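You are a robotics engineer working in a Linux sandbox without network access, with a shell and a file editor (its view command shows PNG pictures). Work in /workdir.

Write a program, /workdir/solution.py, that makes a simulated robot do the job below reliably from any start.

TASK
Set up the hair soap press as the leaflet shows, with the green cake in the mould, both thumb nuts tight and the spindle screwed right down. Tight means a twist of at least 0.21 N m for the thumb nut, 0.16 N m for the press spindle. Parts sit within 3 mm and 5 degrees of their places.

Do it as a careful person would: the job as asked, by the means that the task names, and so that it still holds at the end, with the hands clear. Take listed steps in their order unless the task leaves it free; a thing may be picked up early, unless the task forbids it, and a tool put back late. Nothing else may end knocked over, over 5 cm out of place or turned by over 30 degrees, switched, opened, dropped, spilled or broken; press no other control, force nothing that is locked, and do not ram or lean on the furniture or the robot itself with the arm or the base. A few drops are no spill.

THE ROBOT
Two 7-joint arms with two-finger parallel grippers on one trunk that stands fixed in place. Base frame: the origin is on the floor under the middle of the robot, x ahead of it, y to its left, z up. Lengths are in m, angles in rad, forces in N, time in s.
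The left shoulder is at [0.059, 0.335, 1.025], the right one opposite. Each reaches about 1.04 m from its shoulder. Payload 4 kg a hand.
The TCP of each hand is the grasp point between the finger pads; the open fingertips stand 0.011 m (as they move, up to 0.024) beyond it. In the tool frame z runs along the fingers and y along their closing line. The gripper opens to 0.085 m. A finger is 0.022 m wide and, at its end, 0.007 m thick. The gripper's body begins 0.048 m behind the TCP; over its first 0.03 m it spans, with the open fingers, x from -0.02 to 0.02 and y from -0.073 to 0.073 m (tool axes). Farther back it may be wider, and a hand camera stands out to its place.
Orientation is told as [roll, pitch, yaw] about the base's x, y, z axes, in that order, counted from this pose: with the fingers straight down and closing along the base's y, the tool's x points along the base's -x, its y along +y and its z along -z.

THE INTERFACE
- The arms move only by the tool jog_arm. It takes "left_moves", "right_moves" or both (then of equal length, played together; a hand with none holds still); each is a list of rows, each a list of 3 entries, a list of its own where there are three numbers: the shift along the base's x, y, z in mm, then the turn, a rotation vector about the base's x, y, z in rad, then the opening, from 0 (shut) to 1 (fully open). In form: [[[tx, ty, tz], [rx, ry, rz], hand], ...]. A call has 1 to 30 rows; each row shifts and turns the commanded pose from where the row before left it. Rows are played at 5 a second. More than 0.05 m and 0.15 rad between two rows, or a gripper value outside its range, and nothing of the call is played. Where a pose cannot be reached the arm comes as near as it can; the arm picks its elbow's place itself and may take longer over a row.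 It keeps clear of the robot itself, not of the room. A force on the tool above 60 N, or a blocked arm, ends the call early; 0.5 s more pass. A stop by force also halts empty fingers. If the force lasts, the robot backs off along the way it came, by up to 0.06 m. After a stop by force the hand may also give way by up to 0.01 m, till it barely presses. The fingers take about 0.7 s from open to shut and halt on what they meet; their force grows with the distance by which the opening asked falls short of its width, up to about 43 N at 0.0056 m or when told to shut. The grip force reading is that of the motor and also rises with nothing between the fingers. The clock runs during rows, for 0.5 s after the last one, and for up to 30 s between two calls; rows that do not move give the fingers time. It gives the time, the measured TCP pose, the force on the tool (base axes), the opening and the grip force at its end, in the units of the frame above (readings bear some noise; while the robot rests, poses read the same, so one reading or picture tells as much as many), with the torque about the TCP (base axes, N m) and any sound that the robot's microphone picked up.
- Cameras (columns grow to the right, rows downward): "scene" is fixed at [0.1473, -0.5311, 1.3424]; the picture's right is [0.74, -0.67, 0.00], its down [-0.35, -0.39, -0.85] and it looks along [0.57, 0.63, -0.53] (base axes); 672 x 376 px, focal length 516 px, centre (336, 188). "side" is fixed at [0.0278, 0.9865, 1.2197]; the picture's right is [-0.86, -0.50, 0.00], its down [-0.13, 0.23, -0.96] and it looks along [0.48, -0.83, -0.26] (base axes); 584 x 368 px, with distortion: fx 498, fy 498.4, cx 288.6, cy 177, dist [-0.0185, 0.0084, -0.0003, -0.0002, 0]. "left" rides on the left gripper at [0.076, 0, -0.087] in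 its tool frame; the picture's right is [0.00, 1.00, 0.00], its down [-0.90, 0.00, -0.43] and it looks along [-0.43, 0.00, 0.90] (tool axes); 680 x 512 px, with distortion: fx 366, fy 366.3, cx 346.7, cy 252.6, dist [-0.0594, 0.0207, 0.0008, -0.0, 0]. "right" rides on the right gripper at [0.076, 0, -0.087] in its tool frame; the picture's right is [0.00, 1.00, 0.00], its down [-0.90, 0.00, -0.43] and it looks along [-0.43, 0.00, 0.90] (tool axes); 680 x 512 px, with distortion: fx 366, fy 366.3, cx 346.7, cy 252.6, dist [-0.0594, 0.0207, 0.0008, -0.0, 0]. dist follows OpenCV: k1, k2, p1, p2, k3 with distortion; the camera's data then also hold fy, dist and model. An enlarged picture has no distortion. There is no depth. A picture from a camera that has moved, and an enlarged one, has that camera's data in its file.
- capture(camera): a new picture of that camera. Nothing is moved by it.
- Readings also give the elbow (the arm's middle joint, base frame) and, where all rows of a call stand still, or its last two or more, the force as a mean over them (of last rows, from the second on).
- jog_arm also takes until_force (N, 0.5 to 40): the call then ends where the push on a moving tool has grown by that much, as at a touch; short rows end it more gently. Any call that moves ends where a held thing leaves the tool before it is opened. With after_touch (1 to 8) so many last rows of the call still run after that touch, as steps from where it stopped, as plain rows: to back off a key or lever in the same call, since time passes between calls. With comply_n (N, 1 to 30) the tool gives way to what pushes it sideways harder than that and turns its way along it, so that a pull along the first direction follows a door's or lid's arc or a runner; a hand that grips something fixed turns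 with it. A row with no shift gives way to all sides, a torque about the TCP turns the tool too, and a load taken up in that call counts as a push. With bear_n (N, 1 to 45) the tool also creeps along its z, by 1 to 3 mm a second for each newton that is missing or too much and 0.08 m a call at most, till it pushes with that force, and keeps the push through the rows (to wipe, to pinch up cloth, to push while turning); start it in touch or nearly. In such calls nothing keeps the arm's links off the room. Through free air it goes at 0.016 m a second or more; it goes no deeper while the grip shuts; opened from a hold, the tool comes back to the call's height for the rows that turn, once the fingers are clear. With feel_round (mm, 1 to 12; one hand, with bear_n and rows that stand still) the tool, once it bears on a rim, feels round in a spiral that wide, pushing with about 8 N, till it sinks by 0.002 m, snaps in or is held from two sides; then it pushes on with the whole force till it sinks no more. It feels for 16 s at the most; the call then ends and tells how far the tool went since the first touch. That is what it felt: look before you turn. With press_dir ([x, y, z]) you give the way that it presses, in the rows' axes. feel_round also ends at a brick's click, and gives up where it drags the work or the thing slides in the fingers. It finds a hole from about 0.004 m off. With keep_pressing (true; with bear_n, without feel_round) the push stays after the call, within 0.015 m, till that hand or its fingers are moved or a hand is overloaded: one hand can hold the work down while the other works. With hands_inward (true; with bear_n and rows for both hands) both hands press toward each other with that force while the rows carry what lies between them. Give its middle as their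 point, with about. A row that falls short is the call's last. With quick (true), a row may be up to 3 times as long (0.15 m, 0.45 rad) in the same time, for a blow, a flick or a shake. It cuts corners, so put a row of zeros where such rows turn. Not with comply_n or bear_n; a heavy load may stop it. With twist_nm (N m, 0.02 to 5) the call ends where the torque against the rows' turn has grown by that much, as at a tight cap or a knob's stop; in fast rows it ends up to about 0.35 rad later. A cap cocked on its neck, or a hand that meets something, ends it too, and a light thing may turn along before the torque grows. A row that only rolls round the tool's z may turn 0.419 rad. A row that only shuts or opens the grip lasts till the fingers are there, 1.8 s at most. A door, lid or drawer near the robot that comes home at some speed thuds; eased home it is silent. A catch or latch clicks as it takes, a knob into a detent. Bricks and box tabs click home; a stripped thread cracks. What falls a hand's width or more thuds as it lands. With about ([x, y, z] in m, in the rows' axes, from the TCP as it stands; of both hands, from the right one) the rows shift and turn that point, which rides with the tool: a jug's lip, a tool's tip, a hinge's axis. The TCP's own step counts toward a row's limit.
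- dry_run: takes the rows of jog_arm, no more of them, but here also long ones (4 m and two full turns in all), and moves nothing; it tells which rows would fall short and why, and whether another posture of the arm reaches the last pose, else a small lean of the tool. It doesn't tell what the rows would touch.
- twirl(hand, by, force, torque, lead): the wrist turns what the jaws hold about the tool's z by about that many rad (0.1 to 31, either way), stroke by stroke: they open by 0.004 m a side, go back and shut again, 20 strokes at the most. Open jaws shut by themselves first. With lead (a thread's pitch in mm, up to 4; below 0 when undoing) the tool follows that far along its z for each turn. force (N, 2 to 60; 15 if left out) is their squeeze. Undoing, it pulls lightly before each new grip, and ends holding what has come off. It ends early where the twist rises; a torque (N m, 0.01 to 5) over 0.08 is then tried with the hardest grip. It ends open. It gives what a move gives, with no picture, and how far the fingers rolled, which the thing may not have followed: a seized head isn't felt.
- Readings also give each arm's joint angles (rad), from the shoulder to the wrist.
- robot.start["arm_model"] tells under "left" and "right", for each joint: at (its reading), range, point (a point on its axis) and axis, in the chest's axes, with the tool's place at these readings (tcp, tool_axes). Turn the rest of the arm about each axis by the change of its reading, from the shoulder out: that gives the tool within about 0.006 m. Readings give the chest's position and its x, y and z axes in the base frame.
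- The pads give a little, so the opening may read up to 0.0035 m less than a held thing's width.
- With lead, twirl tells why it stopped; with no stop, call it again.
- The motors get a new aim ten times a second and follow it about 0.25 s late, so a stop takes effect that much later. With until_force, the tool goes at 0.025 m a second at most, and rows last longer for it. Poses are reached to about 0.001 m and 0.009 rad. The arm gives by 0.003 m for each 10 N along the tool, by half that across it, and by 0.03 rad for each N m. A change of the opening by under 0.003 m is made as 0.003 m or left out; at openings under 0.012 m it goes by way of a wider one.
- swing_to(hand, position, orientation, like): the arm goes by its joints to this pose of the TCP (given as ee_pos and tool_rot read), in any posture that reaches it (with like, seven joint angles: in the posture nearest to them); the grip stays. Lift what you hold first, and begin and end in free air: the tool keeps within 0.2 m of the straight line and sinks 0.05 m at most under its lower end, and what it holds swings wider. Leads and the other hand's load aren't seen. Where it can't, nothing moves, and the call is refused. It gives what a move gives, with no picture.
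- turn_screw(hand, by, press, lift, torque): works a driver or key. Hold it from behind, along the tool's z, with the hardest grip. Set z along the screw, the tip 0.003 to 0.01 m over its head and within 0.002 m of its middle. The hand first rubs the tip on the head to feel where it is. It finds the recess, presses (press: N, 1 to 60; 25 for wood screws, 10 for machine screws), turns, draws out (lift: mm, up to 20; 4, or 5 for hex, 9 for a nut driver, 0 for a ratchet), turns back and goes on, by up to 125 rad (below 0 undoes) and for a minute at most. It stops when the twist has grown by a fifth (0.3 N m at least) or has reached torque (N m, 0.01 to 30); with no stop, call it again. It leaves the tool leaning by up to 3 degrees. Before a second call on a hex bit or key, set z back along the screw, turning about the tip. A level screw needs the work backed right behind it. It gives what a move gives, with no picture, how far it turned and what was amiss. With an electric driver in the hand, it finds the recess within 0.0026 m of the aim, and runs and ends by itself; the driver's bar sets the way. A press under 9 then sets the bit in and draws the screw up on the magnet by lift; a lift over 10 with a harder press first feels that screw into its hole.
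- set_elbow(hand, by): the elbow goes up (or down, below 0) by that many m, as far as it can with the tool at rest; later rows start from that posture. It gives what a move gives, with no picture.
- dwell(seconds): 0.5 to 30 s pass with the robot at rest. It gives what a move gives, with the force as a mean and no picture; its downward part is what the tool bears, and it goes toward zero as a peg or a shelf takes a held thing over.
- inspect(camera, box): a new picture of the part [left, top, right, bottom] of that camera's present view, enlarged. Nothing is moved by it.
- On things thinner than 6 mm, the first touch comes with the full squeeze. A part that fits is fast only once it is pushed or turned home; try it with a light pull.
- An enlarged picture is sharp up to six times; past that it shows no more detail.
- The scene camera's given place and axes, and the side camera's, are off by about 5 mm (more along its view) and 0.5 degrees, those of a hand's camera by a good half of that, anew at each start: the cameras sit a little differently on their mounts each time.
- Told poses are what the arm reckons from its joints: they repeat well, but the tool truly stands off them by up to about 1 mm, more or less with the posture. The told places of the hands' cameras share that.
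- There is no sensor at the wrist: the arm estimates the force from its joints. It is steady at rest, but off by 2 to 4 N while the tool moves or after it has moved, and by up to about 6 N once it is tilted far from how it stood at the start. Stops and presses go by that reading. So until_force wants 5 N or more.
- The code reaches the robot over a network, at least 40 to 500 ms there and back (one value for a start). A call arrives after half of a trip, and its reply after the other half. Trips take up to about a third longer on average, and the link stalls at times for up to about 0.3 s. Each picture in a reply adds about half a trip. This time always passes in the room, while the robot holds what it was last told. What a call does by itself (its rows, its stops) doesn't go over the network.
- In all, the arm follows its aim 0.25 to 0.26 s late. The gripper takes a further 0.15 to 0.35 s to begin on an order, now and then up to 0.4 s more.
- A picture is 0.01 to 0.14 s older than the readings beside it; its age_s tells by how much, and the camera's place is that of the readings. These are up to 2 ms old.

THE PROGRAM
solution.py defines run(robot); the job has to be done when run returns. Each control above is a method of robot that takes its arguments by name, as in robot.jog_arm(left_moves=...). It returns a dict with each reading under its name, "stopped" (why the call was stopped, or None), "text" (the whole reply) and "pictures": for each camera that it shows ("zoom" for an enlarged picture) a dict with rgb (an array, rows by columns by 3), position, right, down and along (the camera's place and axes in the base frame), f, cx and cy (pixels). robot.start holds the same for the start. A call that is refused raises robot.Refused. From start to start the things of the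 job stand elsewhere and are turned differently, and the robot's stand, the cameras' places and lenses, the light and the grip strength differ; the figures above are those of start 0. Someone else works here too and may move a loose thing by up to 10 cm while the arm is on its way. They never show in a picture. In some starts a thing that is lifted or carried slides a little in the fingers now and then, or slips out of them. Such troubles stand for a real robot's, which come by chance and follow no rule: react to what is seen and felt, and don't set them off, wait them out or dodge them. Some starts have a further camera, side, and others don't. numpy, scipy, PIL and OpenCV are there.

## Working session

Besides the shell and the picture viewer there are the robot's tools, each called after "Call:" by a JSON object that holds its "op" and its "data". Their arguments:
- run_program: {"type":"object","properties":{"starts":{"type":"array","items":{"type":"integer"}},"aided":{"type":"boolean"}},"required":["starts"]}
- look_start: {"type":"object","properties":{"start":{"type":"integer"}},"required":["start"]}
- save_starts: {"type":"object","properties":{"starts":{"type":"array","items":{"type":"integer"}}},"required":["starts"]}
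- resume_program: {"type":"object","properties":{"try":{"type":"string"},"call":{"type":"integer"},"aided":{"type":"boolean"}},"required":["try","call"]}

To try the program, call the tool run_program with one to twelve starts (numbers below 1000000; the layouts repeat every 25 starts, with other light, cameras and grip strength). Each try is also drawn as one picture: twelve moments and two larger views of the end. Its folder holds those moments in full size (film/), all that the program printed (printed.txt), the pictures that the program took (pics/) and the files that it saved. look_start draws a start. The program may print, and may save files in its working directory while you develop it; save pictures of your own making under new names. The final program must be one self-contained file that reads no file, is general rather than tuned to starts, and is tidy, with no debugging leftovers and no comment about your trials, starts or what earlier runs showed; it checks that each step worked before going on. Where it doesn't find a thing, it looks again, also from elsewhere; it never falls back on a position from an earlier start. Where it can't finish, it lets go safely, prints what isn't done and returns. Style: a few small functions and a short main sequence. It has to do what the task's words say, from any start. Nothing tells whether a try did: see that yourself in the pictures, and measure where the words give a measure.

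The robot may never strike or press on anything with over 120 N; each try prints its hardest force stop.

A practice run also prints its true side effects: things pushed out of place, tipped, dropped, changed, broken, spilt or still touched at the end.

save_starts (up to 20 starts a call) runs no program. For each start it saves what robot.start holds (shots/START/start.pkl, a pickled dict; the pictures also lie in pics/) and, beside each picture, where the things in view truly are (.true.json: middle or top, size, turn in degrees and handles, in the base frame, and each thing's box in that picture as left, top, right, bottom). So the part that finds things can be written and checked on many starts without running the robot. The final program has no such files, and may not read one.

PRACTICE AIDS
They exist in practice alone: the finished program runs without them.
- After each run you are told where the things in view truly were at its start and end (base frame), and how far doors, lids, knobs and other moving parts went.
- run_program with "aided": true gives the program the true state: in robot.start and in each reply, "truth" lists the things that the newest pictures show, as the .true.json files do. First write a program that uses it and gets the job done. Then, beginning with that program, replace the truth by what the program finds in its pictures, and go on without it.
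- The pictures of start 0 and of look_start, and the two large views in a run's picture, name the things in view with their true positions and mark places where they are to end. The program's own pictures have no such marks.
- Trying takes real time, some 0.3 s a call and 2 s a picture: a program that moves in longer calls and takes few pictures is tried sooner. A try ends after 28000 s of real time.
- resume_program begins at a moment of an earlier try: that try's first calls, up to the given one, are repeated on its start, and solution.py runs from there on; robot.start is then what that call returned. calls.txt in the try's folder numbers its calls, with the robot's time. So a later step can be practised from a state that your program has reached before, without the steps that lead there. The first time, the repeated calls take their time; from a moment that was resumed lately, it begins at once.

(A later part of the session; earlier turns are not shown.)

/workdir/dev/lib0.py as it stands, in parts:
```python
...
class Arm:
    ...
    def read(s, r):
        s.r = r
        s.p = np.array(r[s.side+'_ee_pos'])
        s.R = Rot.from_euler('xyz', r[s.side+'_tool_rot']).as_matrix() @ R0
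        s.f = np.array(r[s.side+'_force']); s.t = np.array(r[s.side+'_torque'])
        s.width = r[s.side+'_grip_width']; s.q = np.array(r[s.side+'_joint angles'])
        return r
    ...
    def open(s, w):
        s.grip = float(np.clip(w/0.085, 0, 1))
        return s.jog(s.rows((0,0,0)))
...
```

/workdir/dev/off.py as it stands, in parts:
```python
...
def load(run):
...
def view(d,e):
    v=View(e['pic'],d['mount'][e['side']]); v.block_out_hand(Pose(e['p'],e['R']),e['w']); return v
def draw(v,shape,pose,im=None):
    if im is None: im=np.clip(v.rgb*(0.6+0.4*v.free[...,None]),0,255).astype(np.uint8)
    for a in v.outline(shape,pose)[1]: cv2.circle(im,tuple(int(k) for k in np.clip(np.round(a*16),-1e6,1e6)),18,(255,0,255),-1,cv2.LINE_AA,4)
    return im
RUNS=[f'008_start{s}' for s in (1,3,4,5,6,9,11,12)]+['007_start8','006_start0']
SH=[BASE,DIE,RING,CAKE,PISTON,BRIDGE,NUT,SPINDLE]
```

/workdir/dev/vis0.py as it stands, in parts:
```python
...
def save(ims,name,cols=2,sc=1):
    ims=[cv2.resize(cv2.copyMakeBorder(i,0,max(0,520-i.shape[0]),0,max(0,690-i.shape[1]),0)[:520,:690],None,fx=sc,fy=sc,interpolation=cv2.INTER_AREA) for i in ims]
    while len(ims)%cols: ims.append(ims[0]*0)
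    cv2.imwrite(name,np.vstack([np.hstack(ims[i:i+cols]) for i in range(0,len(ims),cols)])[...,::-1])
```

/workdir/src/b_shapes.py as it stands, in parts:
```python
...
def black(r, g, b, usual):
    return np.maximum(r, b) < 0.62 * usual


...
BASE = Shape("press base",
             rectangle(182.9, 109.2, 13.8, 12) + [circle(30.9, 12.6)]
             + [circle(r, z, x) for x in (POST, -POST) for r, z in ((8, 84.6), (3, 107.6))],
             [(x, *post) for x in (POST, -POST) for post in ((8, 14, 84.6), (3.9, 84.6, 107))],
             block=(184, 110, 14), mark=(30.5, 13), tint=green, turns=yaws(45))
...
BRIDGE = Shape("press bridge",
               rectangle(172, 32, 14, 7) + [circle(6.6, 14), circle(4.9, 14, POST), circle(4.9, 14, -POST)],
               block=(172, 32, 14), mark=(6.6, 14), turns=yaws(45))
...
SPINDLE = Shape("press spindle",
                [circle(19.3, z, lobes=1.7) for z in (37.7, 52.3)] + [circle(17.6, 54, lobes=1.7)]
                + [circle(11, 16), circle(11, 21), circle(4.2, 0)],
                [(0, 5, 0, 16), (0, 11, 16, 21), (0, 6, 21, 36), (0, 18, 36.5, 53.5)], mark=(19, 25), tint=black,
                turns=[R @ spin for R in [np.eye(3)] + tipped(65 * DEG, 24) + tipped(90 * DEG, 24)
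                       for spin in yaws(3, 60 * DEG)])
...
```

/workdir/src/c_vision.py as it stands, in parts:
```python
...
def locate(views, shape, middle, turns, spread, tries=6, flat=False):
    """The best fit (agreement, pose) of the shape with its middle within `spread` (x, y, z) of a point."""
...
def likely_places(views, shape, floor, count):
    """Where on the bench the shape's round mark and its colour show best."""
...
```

```bash
cd /workdir; python3 - <<'EOF'
s=open('src/b_shapes.py').read()
s=s.replace("    return np.maximum(r, b) < 0.62 * usual","    return (g < 0.6 * usual) & (g < 1.2 * np.maximum(r, b)) & (r < 1.25 * b)")
open('src/b_shapes.py','w').write(s)
EOF
cat > dev/t2.py <<'EOF'
from off import *
import sys
names=sys.argv[1:]
ims=[]
for run in RUNS[:9]:
    d=load(run); print(run)
    V=[view(d,e) for e in d['data'] if e['tag'].startswith('survey')]
    for sh in SH:
        if names and sh.name.split()[1] not in names: continue
        P=np.array(likely_places(V,sh,0.754,6))
        for k,t in enumerate([t for t in d['truth'] if t['name']==sh.name]):
            c=np.array(t['centre']); e=norm(P[:,:2]-c[:2],axis=1); t0=time.time()
            flat=sh in (BASE,BRIDGE); spread=(.016,.016,.016) if sh is SPINDLE else (.008,.008,.004)
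            F=[locate(V,sh,np.r_[p[:2],0.754+(0.022 if sh is SPINDLE else sh.height/2)],sh.turns,spread,flat=flat,tries=3) for p in P[:4]]
            fs=sorted(F,key=lambda f:norm((f[1]@sh.middle-c)[:2])); sc,pose=fs[0]
            E=[x for x in d['data'] if x['tag']==(sh.name if sh is not BASE else 'base')]
            E=E[2*k:2*k+2] if sh is not BASE else E[2:4]
            W=[view(d,x) for x in E]; t1=time.time()
            sc2,p2=locate(W,sh,pose@sh.middle,sh.turns,(.008,.008,.008),flat=flat)
            print('  %-8s rank %d(%2.0f) survey %.2f (others %s) err %s tilt %2.0f | close %.2f err %s tilt %4.1f/%2d %.1fs %.1fs'%(sh.name.split()[1],e.argmin(),e.min()*1000,sc,' '.join('%.2f'%f[0] for f in fs[1:]),np.round((pose@sh.middle-c)*1000),pose.tilt/DEG,sc2,np.round((p2@sh.middle-c)*1000,1),p2.tilt/DEG,t['tilt'],t1-t0,time.time()-t1))
            if sh is SPINDLE: ims+=[draw(v,sh,p2) for v in W]
if ims: save(ims[:12],'/workdir/pics/a.png',4,0.5)
EOF
cd dev; python3 t2.py 2>&1 | cut -c1-150
```

```text
008_start1
  base     rank 0( 2) survey 0.59 (others 0.11 0.11 0.22) err [-0.  1.  2.] tilt  0 | close 0.74 err [ 0.4 -0.4  0.7] tilt  0.0/ 0 3.9s 1.0s
  die      rank 0( 5) survey 0.77 (others 0.27 0.25 0.25) err [ 0. -2.  1.] tilt 15 | close 0.73 err [ 0.9 -1.  -0.6] tilt 14.3/14 1.0s 0.3s
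  ring     rank 0( 2) survey 0.70 (others 0.44 0.45 0.51) err [-1. -3.  1.] tilt  7 | close 0.81 err [ 0.6 -0.5 -0.5] tilt  0.2/ 0 0.9s 0.3s
  cake     rank 0( 2) survey 0.78 (others 0.36 0.73 0.37) err [-0. -0.  0.] tilt  2 | close 0.75 err [ 0.9 -0.5 -1.2] tilt  1.4/ 0 0.5s 0.2s
  piston   rank 0( 5) survey 0.71 (others 0.55 0.57 0.43) err [ 1. -1. -0.] tilt 18 | close 0.75 err [ 0.2 -1.1 -0.1] tilt 18.2/18 0.8s 0.2s
  bridge   rank 0( 1) survey 0.87 (others 0.56 0.49 0.22) err [-0.  0. -0.] tilt  0 | close 0.92 err [-0.  -0.7 -0.8] tilt  0.0/ 0 1.3s 0.4s
  nut      rank 1( 1) survey 0.79 (others 0.42 0.84 0.38) err [0. 0. 1.] tilt  1 | close 0.84 err [ 0.   1.2 -0.2] tilt  1.6/ 0 0.3s 0.2s
  nut      rank 0( 2) survey 0.84 (others 0.42 0.79 0.38) err [2. 0. 0.] tilt 10 | close 0.84 err [ 0.7  1.  -0.1] tilt  1.6/ 0 0.3s 0.2s
  spindle  rank 0(11) survey 0.38 (others 0.29 0.30 0.29) err [-17. -10.  -1.] tilt  4 | close 0.21 err [-15.  -12.9  -5.4] tilt  2.4/65 10.4s 1.5s
008_start3
  base     rank 0( 2) survey 0.59 (others 0.07 0.18 0.08) err [ 1. -1.  1.] tilt  0 | close 0.75 err [ 0.4 -0.8 -0.9] tilt  0.0/ 0 3.7s 0.9s
  die      rank 0( 1) survey 0.81 (others 0.26 0.26 0.22) err [ 0. -1. -1.] tilt  1 | close 0.72 err [-0.1 -0.7 -1. ] tilt  0.5/ 0 1.0s 0.3s
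  ring     rank 0( 0) survey 0.67 (others 0.57 0.19 0.17) err [ 1. -1. -1.] tilt  1 | close 0.79 err [ 0.6 -0.7 -0.8] tilt  0.5/ 0 0.9s 0.3s
  cake     rank 0( 1) survey 0.79 (others 0.47 0.72 0.67) err [ 0. -1. -3.] tilt  3 | close 0.72 err [-0.  -0.9 -2. ] tilt  1.2/ 0 0.6s 0.2s
  piston   rank 0( 6) survey 0.64 (others 0.37 0.54 0.51) err [ 1. -1. -2.] tilt 22 | close 0.73 err [-0.2 -1.  -1.5] tilt 22.6/23 0.7s 0.2s
  bridge   rank 0( 2) survey 0.86 (others 0.46 0.43 0.20) err [ 1. -0.  1.] tilt  0 | close 0.93 err [ 0.5 -0.8 -1.1] tilt  0.0/ 0 1.2s 0.4s
  nut      rank 1( 1) survey 0.77 (others 0.40 0.80 0.32) err [1. 0. 1.] tilt  4 | close 0.84 err [1.5 0.5 0.1] tilt  2.4/ 0 0.3s 0.2s
  nut      rank 0( 1) survey 0.80 (others 0.77 0.32 0.40) err [ 1. -0. -1.] tilt  2 | close 0.81 err [ 1.3 -0.4 -0.5] tilt  1.9/ 0 0.3s 0.2s
  spindle  rank 0(17) survey 0.47 (others 0.25 0.28 0.27) err [-4. -0.  5.] tilt 62 | close 0.22 err [ 0.  -0.4  0.1] tilt 65.0/66 11.2s 1.5s
008_start4
  base     rank 0( 2) survey 0.53 (others 0.04 0.09 0.07) err [ 2. -0. -1.] tilt  0 | close 0.67 err [ 1.8 -0.7  2.9] tilt  0.0/ 0 3.9s 0.9s
  die      rank 0( 1) survey 0.80 (others 0.27 0.26 0.22) err [ 0. -1. -2.] tilt  1 | close 0.56 err [ 2.   0.9 -2.4] tilt  1.5/ 0 1.0s 0.3s
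  ring     rank 0( 0) survey 0.66 (others 0.50 0.36 0.44) err [ 2.  0. -4.] tilt  1 | close 0.56 err [ 2.1  0.8 -3.2] tilt  1.6/ 0 0.9s 0.3s
  cake     rank 0( 8) survey 0.54 (others 0.50 0.63 0.74) err [ 1.  1. -4.] tilt 27 | close 0.59 err [ 2.   0.5 -2.5] tilt 26.8/27 0.6s 0.2s
  piston   rank 0( 7) survey 0.62 (others 0.62 0.45 0.52) err [ 1.  1. -3.] tilt 17 | close 0.55 err [ 1.8  0.8 -0.9] tilt 19.9/17 0.8s 0.3s
  bridge   rank 0( 2) survey 0.86 (others 0.53 0.48 0.28) err [ 0. -1.  0.] tilt  0 | close 0.77 err [1.3 1.4 1.2] tilt  0.0/ 0 1.3s 0.4s
  nut      rank 0( 2) survey 0.71 (others 0.39 0.71 0.35) err [1. 0. 0.] tilt  5 | close 0.84 err [ 0.6 -0.3  0.2] tilt  1.3/ 0 0.3s 0.2s
  nut      rank 1( 2) survey 0.71 (others 0.71 0.39 0.35) err [ 2. -1.  1.] tilt 11 | close 0.83 err [ 0.7 -0.9 -0. ] tilt  0.7/ 0 0.3s 0.2s
  spindle  rank 2(22) survey 0.24 (others 0.30 0.24 0.38) err [-11.   2. -19.] tilt  7 | close 0.14 err [ -3.4   8.3 -19. ] tilt 86.4/90 11.4s 1.6s
008_start5
  base     rank 0( 1) survey 0.61 (others 0.08 0.15 0.13) err [ 1. -0. -1.] tilt  0 | close 0.76 err [0.3 0.  0.1] tilt  0.0/ 0 4.1s 1.0s
  die      rank 0( 1) survey 0.78 (others 0.26 0.27 0.21) err [ 1.  0. -0.] tilt  1 | close 0.73 err [ 0.8 -0.  -0.4] tilt  0.4/ 0 1.1s 0.3s
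  ring     rank 0( 2) survey 0.74 (others 0.67 0.29 0.45) err [ 3.  6. -6.] tilt 11 | close 0.82 err [0.1 0.4 0.3] tilt  0.1/ 0 1.0s 0.3s
  cake     rank 0( 1) survey 0.77 (others 0.36 0.61 0.65) err [ 0.  1. -3.] tilt  2 | close 0.74 err [ 0.3  0.7 -1.3] tilt  1.5/ 0 0.6s 0.2s
  piston   rank 0( 6) survey 0.66 (others 0.66 0.58 0.52) err [ 1.  1. -1.] tilt 20 | close 0.74 err [ 0.2  0.5 -0.3] tilt 20.4/20 0.8s 0.3s
  bridge   rank 0( 1) survey 0.88 (others 0.48 0.43 0.23) err [ 1. -0. -2.] tilt  0 | close 0.93 err [ 0.3  0.1 -0.9] tilt  0.0/ 0 1.3s 0.4s
  nut      rank 0( 1) survey 0.78 (others 0.77 0.46 0.28) err [ 1. -0. -1.] tilt  1 | close 0.81 err [ 0.9 -0.1  0.4] tilt  2.3/ 0 0.3s 0.2s
  nut      rank 1( 2) survey 0.77 (others 0.78 0.46 0.28) err [ 1. -1. -2.] tilt  3 | close 0.78 err [ 1.  -0.2  0.3] tilt  2.0/ 0 0.3s 0.2s
  spindle  rank 0(21) survey 0.34 (others 0.27 0.30 0.33) err [ 1.  0. -1.] tilt 88 | close 0.24 err [ 0.7 -0.5 -4.5] tilt 89.9/90 10.6s 1.7s
008_start6
  base     rank 0( 1) survey 0.59 (others 0.10 0.12 0.24) err [ 0.  1. -0.] tilt  0 | close 0.74 err [0.3 0.2 0.2] tilt  0.0/ 0 4.5s 1.1s
  die      rank 0( 2) survey 0.79 (others 0.27 0.28 0.24) err [ 1.  0. -1.] tilt  2 | close 0.73 err [ 0.7 -0.2 -0.2] tilt  0.0/ 0 1.1s 0.4s
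  ring     rank 0( 2) survey 0.70 (others 0.60 0.38 0.23) err [-0. -3. -1.] tilt  9 | close 0.80 err [ 0.6  0.1 -0.3] tilt  0.1/ 0 1.0s 0.3s
  cake     rank 0( 1) survey 0.78 (others 0.33 0.66 0.72) err [ 1.  0. -2.] tilt  2 | close 0.76 err [ 0.7 -0.1 -1.5] tilt  1.4/ 0 0.6s 0.2s
  piston   rank 0( 2) survey 0.69 (others 0.56 0.56 0.37) err [ 1.  0. -1.] tilt  1 | close 0.74 err [ 0.6  0.3 -0.6] tilt  1.3/ 0 0.8s 0.3s
  bridge   rank 0( 1) survey 0.88 (others 0.48 0.46 0.13) err [ 0.  1. -1.] tilt  0 | close 0.92 err [ 0.2  1.1 -0.3] tilt  0.0/ 0 1.3s 0.4s
  nut      rank 1( 1) survey 0.80 (others 0.41 0.82 0.38) err [ 1.  0. -1.] tilt  0 | close 0.67 err [0.2 0.2 0.4] tilt  1.9/ 0 0.3s 0.2s
  nut      rank 0( 2) survey 0.82 (others 0.80 0.41 0.38) err [ 1.  1. -1.] tilt  3 | close 0.84 err [ 0.9  1.5 -0.5] tilt  2.6/ 0 0.3s 0.2s
  spindle  rank 0(18) survey 0.47 (others 0.21 0.29 0.21) err [ 1.  1. -1.] tilt 64 | close 0.24 err [ 0.3  1.5 -1.9] tilt 63.3/66 12.5s 1.6s
008_start9
  base     rank 0( 1) survey 0.60 (others 0.07 0.09 0.18) err [-2. -2.  2.] tilt  0 | close 0.76 err [-0.8 -2.2  0.2] tilt  0.0/ 0 4.3s 1.1s
  die      rank 0( 1) survey 0.70 (others 0.26 0.27 0.22) err [ 0. -1.  0.] tilt  2 | close 0.72 err [ 0.3 -1.4  0.2] tilt  0.1/ 0 1.2s 0.4s
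  ring     rank 1( 1) survey 0.74 (others 0.60 0.48 0.21) err [ 0. -2. -0.] tilt 15 | close 0.80 err [ 0.1 -1.7  0.8] tilt 14.4/14 1.0s 0.3s
  cake     rank 0( 8) survey 0.63 (others 0.50 0.70 0.54) err [ 1. -2. -3.] tilt 17 | close 0.74 err [ 0.4 -2.  -1.8] tilt 15.5/17 0.7s 0.3s
  piston   rank 0( 8) survey 0.69 (others 0.39 0.43 0.51) err [ 0. -2. -1.] tilt 14 | close 0.75 err [ 0.1 -2.2  0.4] tilt 14.3/14 0.9s 0.3s
  bridge   rank 0( 1) survey 0.87 (others 0.46 0.44 0.23) err [-0. -0.  0.] tilt  0 | close 0.92 err [-0.9 -1.  -1. ] tilt  0.0/ 0 1.4s 0.4s
  nut      rank 1( 1) survey 0.76 (others 0.78 0.41 0.42) err [-1. -0.  1.] tilt  3 | close 0.82 err [0.8 0.2 0.3] tilt  1.8/ 0 0.4s 0.2s
  nut      rank 0( 1) survey 0.78 (others 0.76 0.41 0.42) err [-0.  0.  1.] tilt  4 | close 0.83 err [ 0.8  1.3 -0.2] tilt  2.3/ 0 0.4s 0.2s
  spindle  rank 3(12) survey 0.28 (others 0.25 0.25 0.24) err [ -9. -10. -14.] tilt  2 | close 0.13 err [-11.5 -10.2 -23.2] tilt  2.4/90 12.0s 1.8s
008_start11
  base     rank 0( 2) survey 0.60 (others 0.08 0.10 0.19) err [ 0. -1.  0.] tilt  0 | close 0.75 err [ 0.2 -0.5 -0.6] tilt  0.0/ 0 4.6s 1.1s
  die      rank 0( 2) survey 0.79 (others 0.31 0.26 0.21) err [ 0. -1. -0.] tilt  1 | close 0.72 err [ 0.2 -0.7 -0.7] tilt  0.2/ 0 1.2s 0.4s
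  ring     rank 0( 3) survey 0.68 (others 0.61 0.20 0.22) err [-3. -3. -1.] tilt  8 | close 0.81 err [-0.2  0.2 -0.8] tilt  0.1/ 0 1.0s 0.3s
  cake     rank 0( 1) survey 0.68 (others 0.34 0.74 0.42) err [ 1. -1. -2.] tilt  3 | close 0.72 err [ 0.3  0.2 -1.7] tilt  1.5/ 0 0.6s 0.2s
  piston   rank 0( 2) survey 0.70 (others 0.31 0.50 0.46) err [-0. -1.  0.] tilt  1 | close 0.76 err [-0.1 -0.4 -1.3] tilt  0.7/ 0 0.8s 0.3s
  bridge   rank 0( 1) survey 0.88 (others 0.47 0.50 0.21) err [-0. -1. -0.] tilt  0 | close 0.92 err [-0.4 -0.8 -0.8] tilt  0.0/ 0 1.5s 0.4s
  nut      rank 0( 3) survey 0.79 (others 0.77 0.35 0.31) err [ 0. -1.  0.] tilt  1 | close 0.83 err [ 0.8 -0.6  0.1] tilt  1.5/ 0 0.4s 0.2s
  nut      rank 1( 3) survey 0.77 (others 0.79 0.35 0.31) err [ 1. -1. -1.] tilt  3 | close 0.82 err [ 0.7 -0.9  0.6] tilt  1.2/ 0 0.4s 0.2s
  spindle  rank 0(17) survey 0.45 (others 0.27 0.22 0.32) err [-1. -1.  2.] tilt 63 | close 0.27 err [-1.3 -1.3  1.5] tilt 63.1/66 13.2s 2.0s
008_start12
  base     rank 0( 2) survey 0.59 (others 0.11 0.11 0.13) err [1. 2. 1.] tilt  0 | close 0.71 err [0.9 1.2 0.3] tilt  0.0/ 0 4.6s 1.1s
  die      rank 0( 2) survey 0.76 (others 0.27 0.23 0.25) err [1. 0. 2.] tilt  3 | close 0.71 err [0.2 0.7 0.6] tilt  0.2/ 0 1.2s 0.4s
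  ring     rank 0( 2) survey 0.66 (others 0.53 0.48 0.46) err [-0.  1.  1.] tilt  1 | close 0.80 err [ 0.5  0.9 -0.5] tilt  0.2/ 0 1.0s 0.3s
  cake     rank 0( 1) survey 0.65 (others 0.42 0.62 0.74) err [-0.  1. -0.] tilt 16 | close 0.71 err [ 0.8  0.4 -0.8] tilt 16.3/17 0.6s 0.2s
  piston   rank 0( 1) survey 0.73 (others 0.35 0.53 0.48) err [0. 1. 1.] tilt  1 | close 0.78 err [ 0.6  1.  -1.3] tilt  0.7/ 0 0.8s 0.3s
  bridge   rank 0( 1) survey 0.86 (others 0.53 0.49 0.29) err [0. 1. 0.] tilt  0 | close 0.92 err [ 1.2  1.  -0.8] tilt  0.0/ 0 1.5s 0.4s
  nut      rank 1( 1) survey 0.83 (others 0.85 0.40 0.33) err [ 0.  0. -1.] tilt  6 | close 0.82 err [ 0.3  0.5 -1.3] tilt  2.5/ 0 0.4s 0.2s
  nut      rank 0( 1) survey 0.85 (others 0.83 0.40 0.33) err [-1.  0. -1.] tilt  7 | close 0.85 err [-0.3  0.9 -0.9] tilt  2.5/ 0 0.4s 0.2s
  spindle  rank 0(18) survey 0.63 (others 0.23 0.32 0.23) err [ 1.  0. -0.] tilt  3 | close 0.47 err [-0.9  1.5 -0.8] tilt  5.0/ 0 12.5s 1.8s
007_start8
  base     rank 0( 0) survey 0.60 (others 0.09 0.13 0.13) err [ 1. -0. -2.] tilt  0 | close 0.68 err [ 0.   1.2 -0.4] tilt  0.0/ 0 4.9s 1.1s
  die      rank 0( 0) survey 0.77 (others 0.26 0.30 0.35) err [ 0.  0. -2.] tilt  1 | close 0.66 err [ 0.   0.9 -0.2] tilt  0.3/ 0 1.2s 0.4s
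  ring     rank 0( 2) survey 0.66 (others 0.41 0.48 0.50) err [ 1.  0. -3.] tilt  1 | close 0.79 err [ 0.7  0.9 -0.7] tilt  0.2/ 0 1.1s 0.3s
  cake     rank 0( 1) survey 0.65 (others 0.20 0.61 0.35) err [ 0. -1. -2.] tilt 19 | close 0.72 err [ 0.2  0.1 -1.9] tilt 14.7/16 0.6s 0.3s
  piston   rank 0( 0) survey 0.71 (others 0.40 0.28 0.51) err [ 1.  1. -2.] tilt  0 | close 0.76 err [ 0.1  0.7 -0.9] tilt  0.9/ 0 0.8s 0.3s
  bridge   rank 0( 1) survey 0.88 (others 0.47 0.56 0.07) err [ 0. -1. -1.] tilt  0 | close 0.92 err [ 0.3  0.1 -0.7] tilt  0.0/ 0 1.5s 0.5s
  nut      rank 0( 3) survey 0.83 (others 0.38 0.76 0.34) err [-0. -2. -2.] tilt 11 | close 0.84 err [ 0.5 -1.1 -0.4] tilt  2.4/ 0 0.4s 0.2s
  nut      rank 1( 1) survey 0.76 (others 0.83 0.38 0.34) err [ 0. -1. -1.] tilt  1 | close 0.80 err [-0.2 -0.3 -0.2] tilt  2.0/ 0 0.4s 0.2s
  spindle  rank 0(17) survey 0.65 (others 0.34 0.27 0.27) err [ 1. -1. -1.] tilt  2 | close 0.54 err [-3.2 -0.6  3.1] tilt  5.6/ 0 12.9s 1.6s
```

```bash
cd /workdir && ls -la . src dev runs
```

```text
.:
total 48
drwxr-xr-x  8 agent agent 4096 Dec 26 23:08 .
drwxr-xr-x 22 root  root  4096 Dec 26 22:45 ..
drwxr-xr-x  2 agent agent 4096 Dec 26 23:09 dev
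drwxr-xr-x  2 agent agent 4096 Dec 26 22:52 pics
drwxr-xr-x 17 agent agent 4096 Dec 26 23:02 runs
drwxr-xr-x 15 agent agent 4096 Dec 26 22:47 shots
-rw-r--r--  1 agent agent 4726 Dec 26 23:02 solution.py
drwxr-xr-x  2 agent agent 4096 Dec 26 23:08 src
drwxr-xr-x  3 agent agent 4096 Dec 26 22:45 start0
-rw-r--r--  1 agent agent  651 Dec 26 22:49 tr.py

dev:
total 68
drwxr-xr-x 2 agent agent 4096 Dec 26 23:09 .
drwxr-xr-x 8 agent agent 4096 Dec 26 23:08 ..
-rw-r--r-- 1 agent agent 1054 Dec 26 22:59 dims.py
-rw-r--r-- 1 agent agent 2151 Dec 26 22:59 dims2.py
-rw-r--r-- 1 agent agent 1573 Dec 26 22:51 e1.py
-rw-r--r-- 1 agent agent  319 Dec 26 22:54 e2.py
-rw-r--r-- 1 agent agent 1924 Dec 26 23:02 e3.py
-rw-r--r-- 1 agent agent 2244 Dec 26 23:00 e3b.py
-rw-r--r-- 1 agent agent 1973 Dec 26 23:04 fing.py
-rw-r--r-- 1 agent agent 2975 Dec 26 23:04 fing2.py
-rw-r--r-- 1 agent agent 2802 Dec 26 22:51 lib0.py
-rw-r--r-- 1 agent agent  896 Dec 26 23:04 m.npy
-rw-r--r-- 1 agent agent  628 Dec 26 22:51 mont.py
-rw-r--r-- 1 agent agent 1572 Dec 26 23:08 off.py
-rw-r--r-- 1 agent agent  609 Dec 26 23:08 t1.py
-rw-r--r-- 1 agent agent 1527 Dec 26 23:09 t2.py
-rw-r--r-- 1 agent agent 4025 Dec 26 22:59 vis0.py

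runs:
total 68
drwxr-xr-x 17 agent agent 4096 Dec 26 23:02 .
drwxr-xr-x  8 agent agent 4096 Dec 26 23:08 ..
drwxr-xr-x  4 agent agent 4096 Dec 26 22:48 002_start0
drwxr-xr-x  4 agent agent 4096 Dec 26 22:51 003_start0
drwxr-xr-x  4 agent agent 4096 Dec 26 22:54 004_start3
drwxr-xr-x  4 agent agent 4096 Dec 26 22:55 005_start3
drwxr-xr-x  4 agent agent 4096 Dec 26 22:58 006_start0
drwxr-xr-x  4 agent agent 4096 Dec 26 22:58 006_start4
drwxr-xr-x  4 agent agent 4096 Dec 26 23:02 007_start8
drwxr-xr-x  4 agent agent 4096 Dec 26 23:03 008_start1
drwxr-xr-x  4 agent agent 4096 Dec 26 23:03 008_start11
drwxr-xr-x  4 agent agent 4096 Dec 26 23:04 008_start12
drwxr-xr-x  4 agent agent 4096 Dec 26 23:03 008_start3
drwxr-xr-x  4 agent agent 4096 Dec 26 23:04 008_start4
drwxr-xr-x  4 agent agent 4096 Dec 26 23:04 008_start5
drwxr-xr-x  4 agent agent 4096 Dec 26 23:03 008_start6
drwxr-xr-x  4 agent agent 4096 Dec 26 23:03 008_start9

src:
total 32
drwxr-xr-x 2 agent agent 4096 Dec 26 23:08 .
drwxr-xr-x 8 agent agent 4096 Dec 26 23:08 ..
-rw-r--r-- 1 agent agent 2033 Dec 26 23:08 a_head.py
-rw-r--r-- 1 agent agent 6061 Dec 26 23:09 b_shapes.py
-rw-r--r-- 1 agent agent 8379 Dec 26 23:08 c_vision.py
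```

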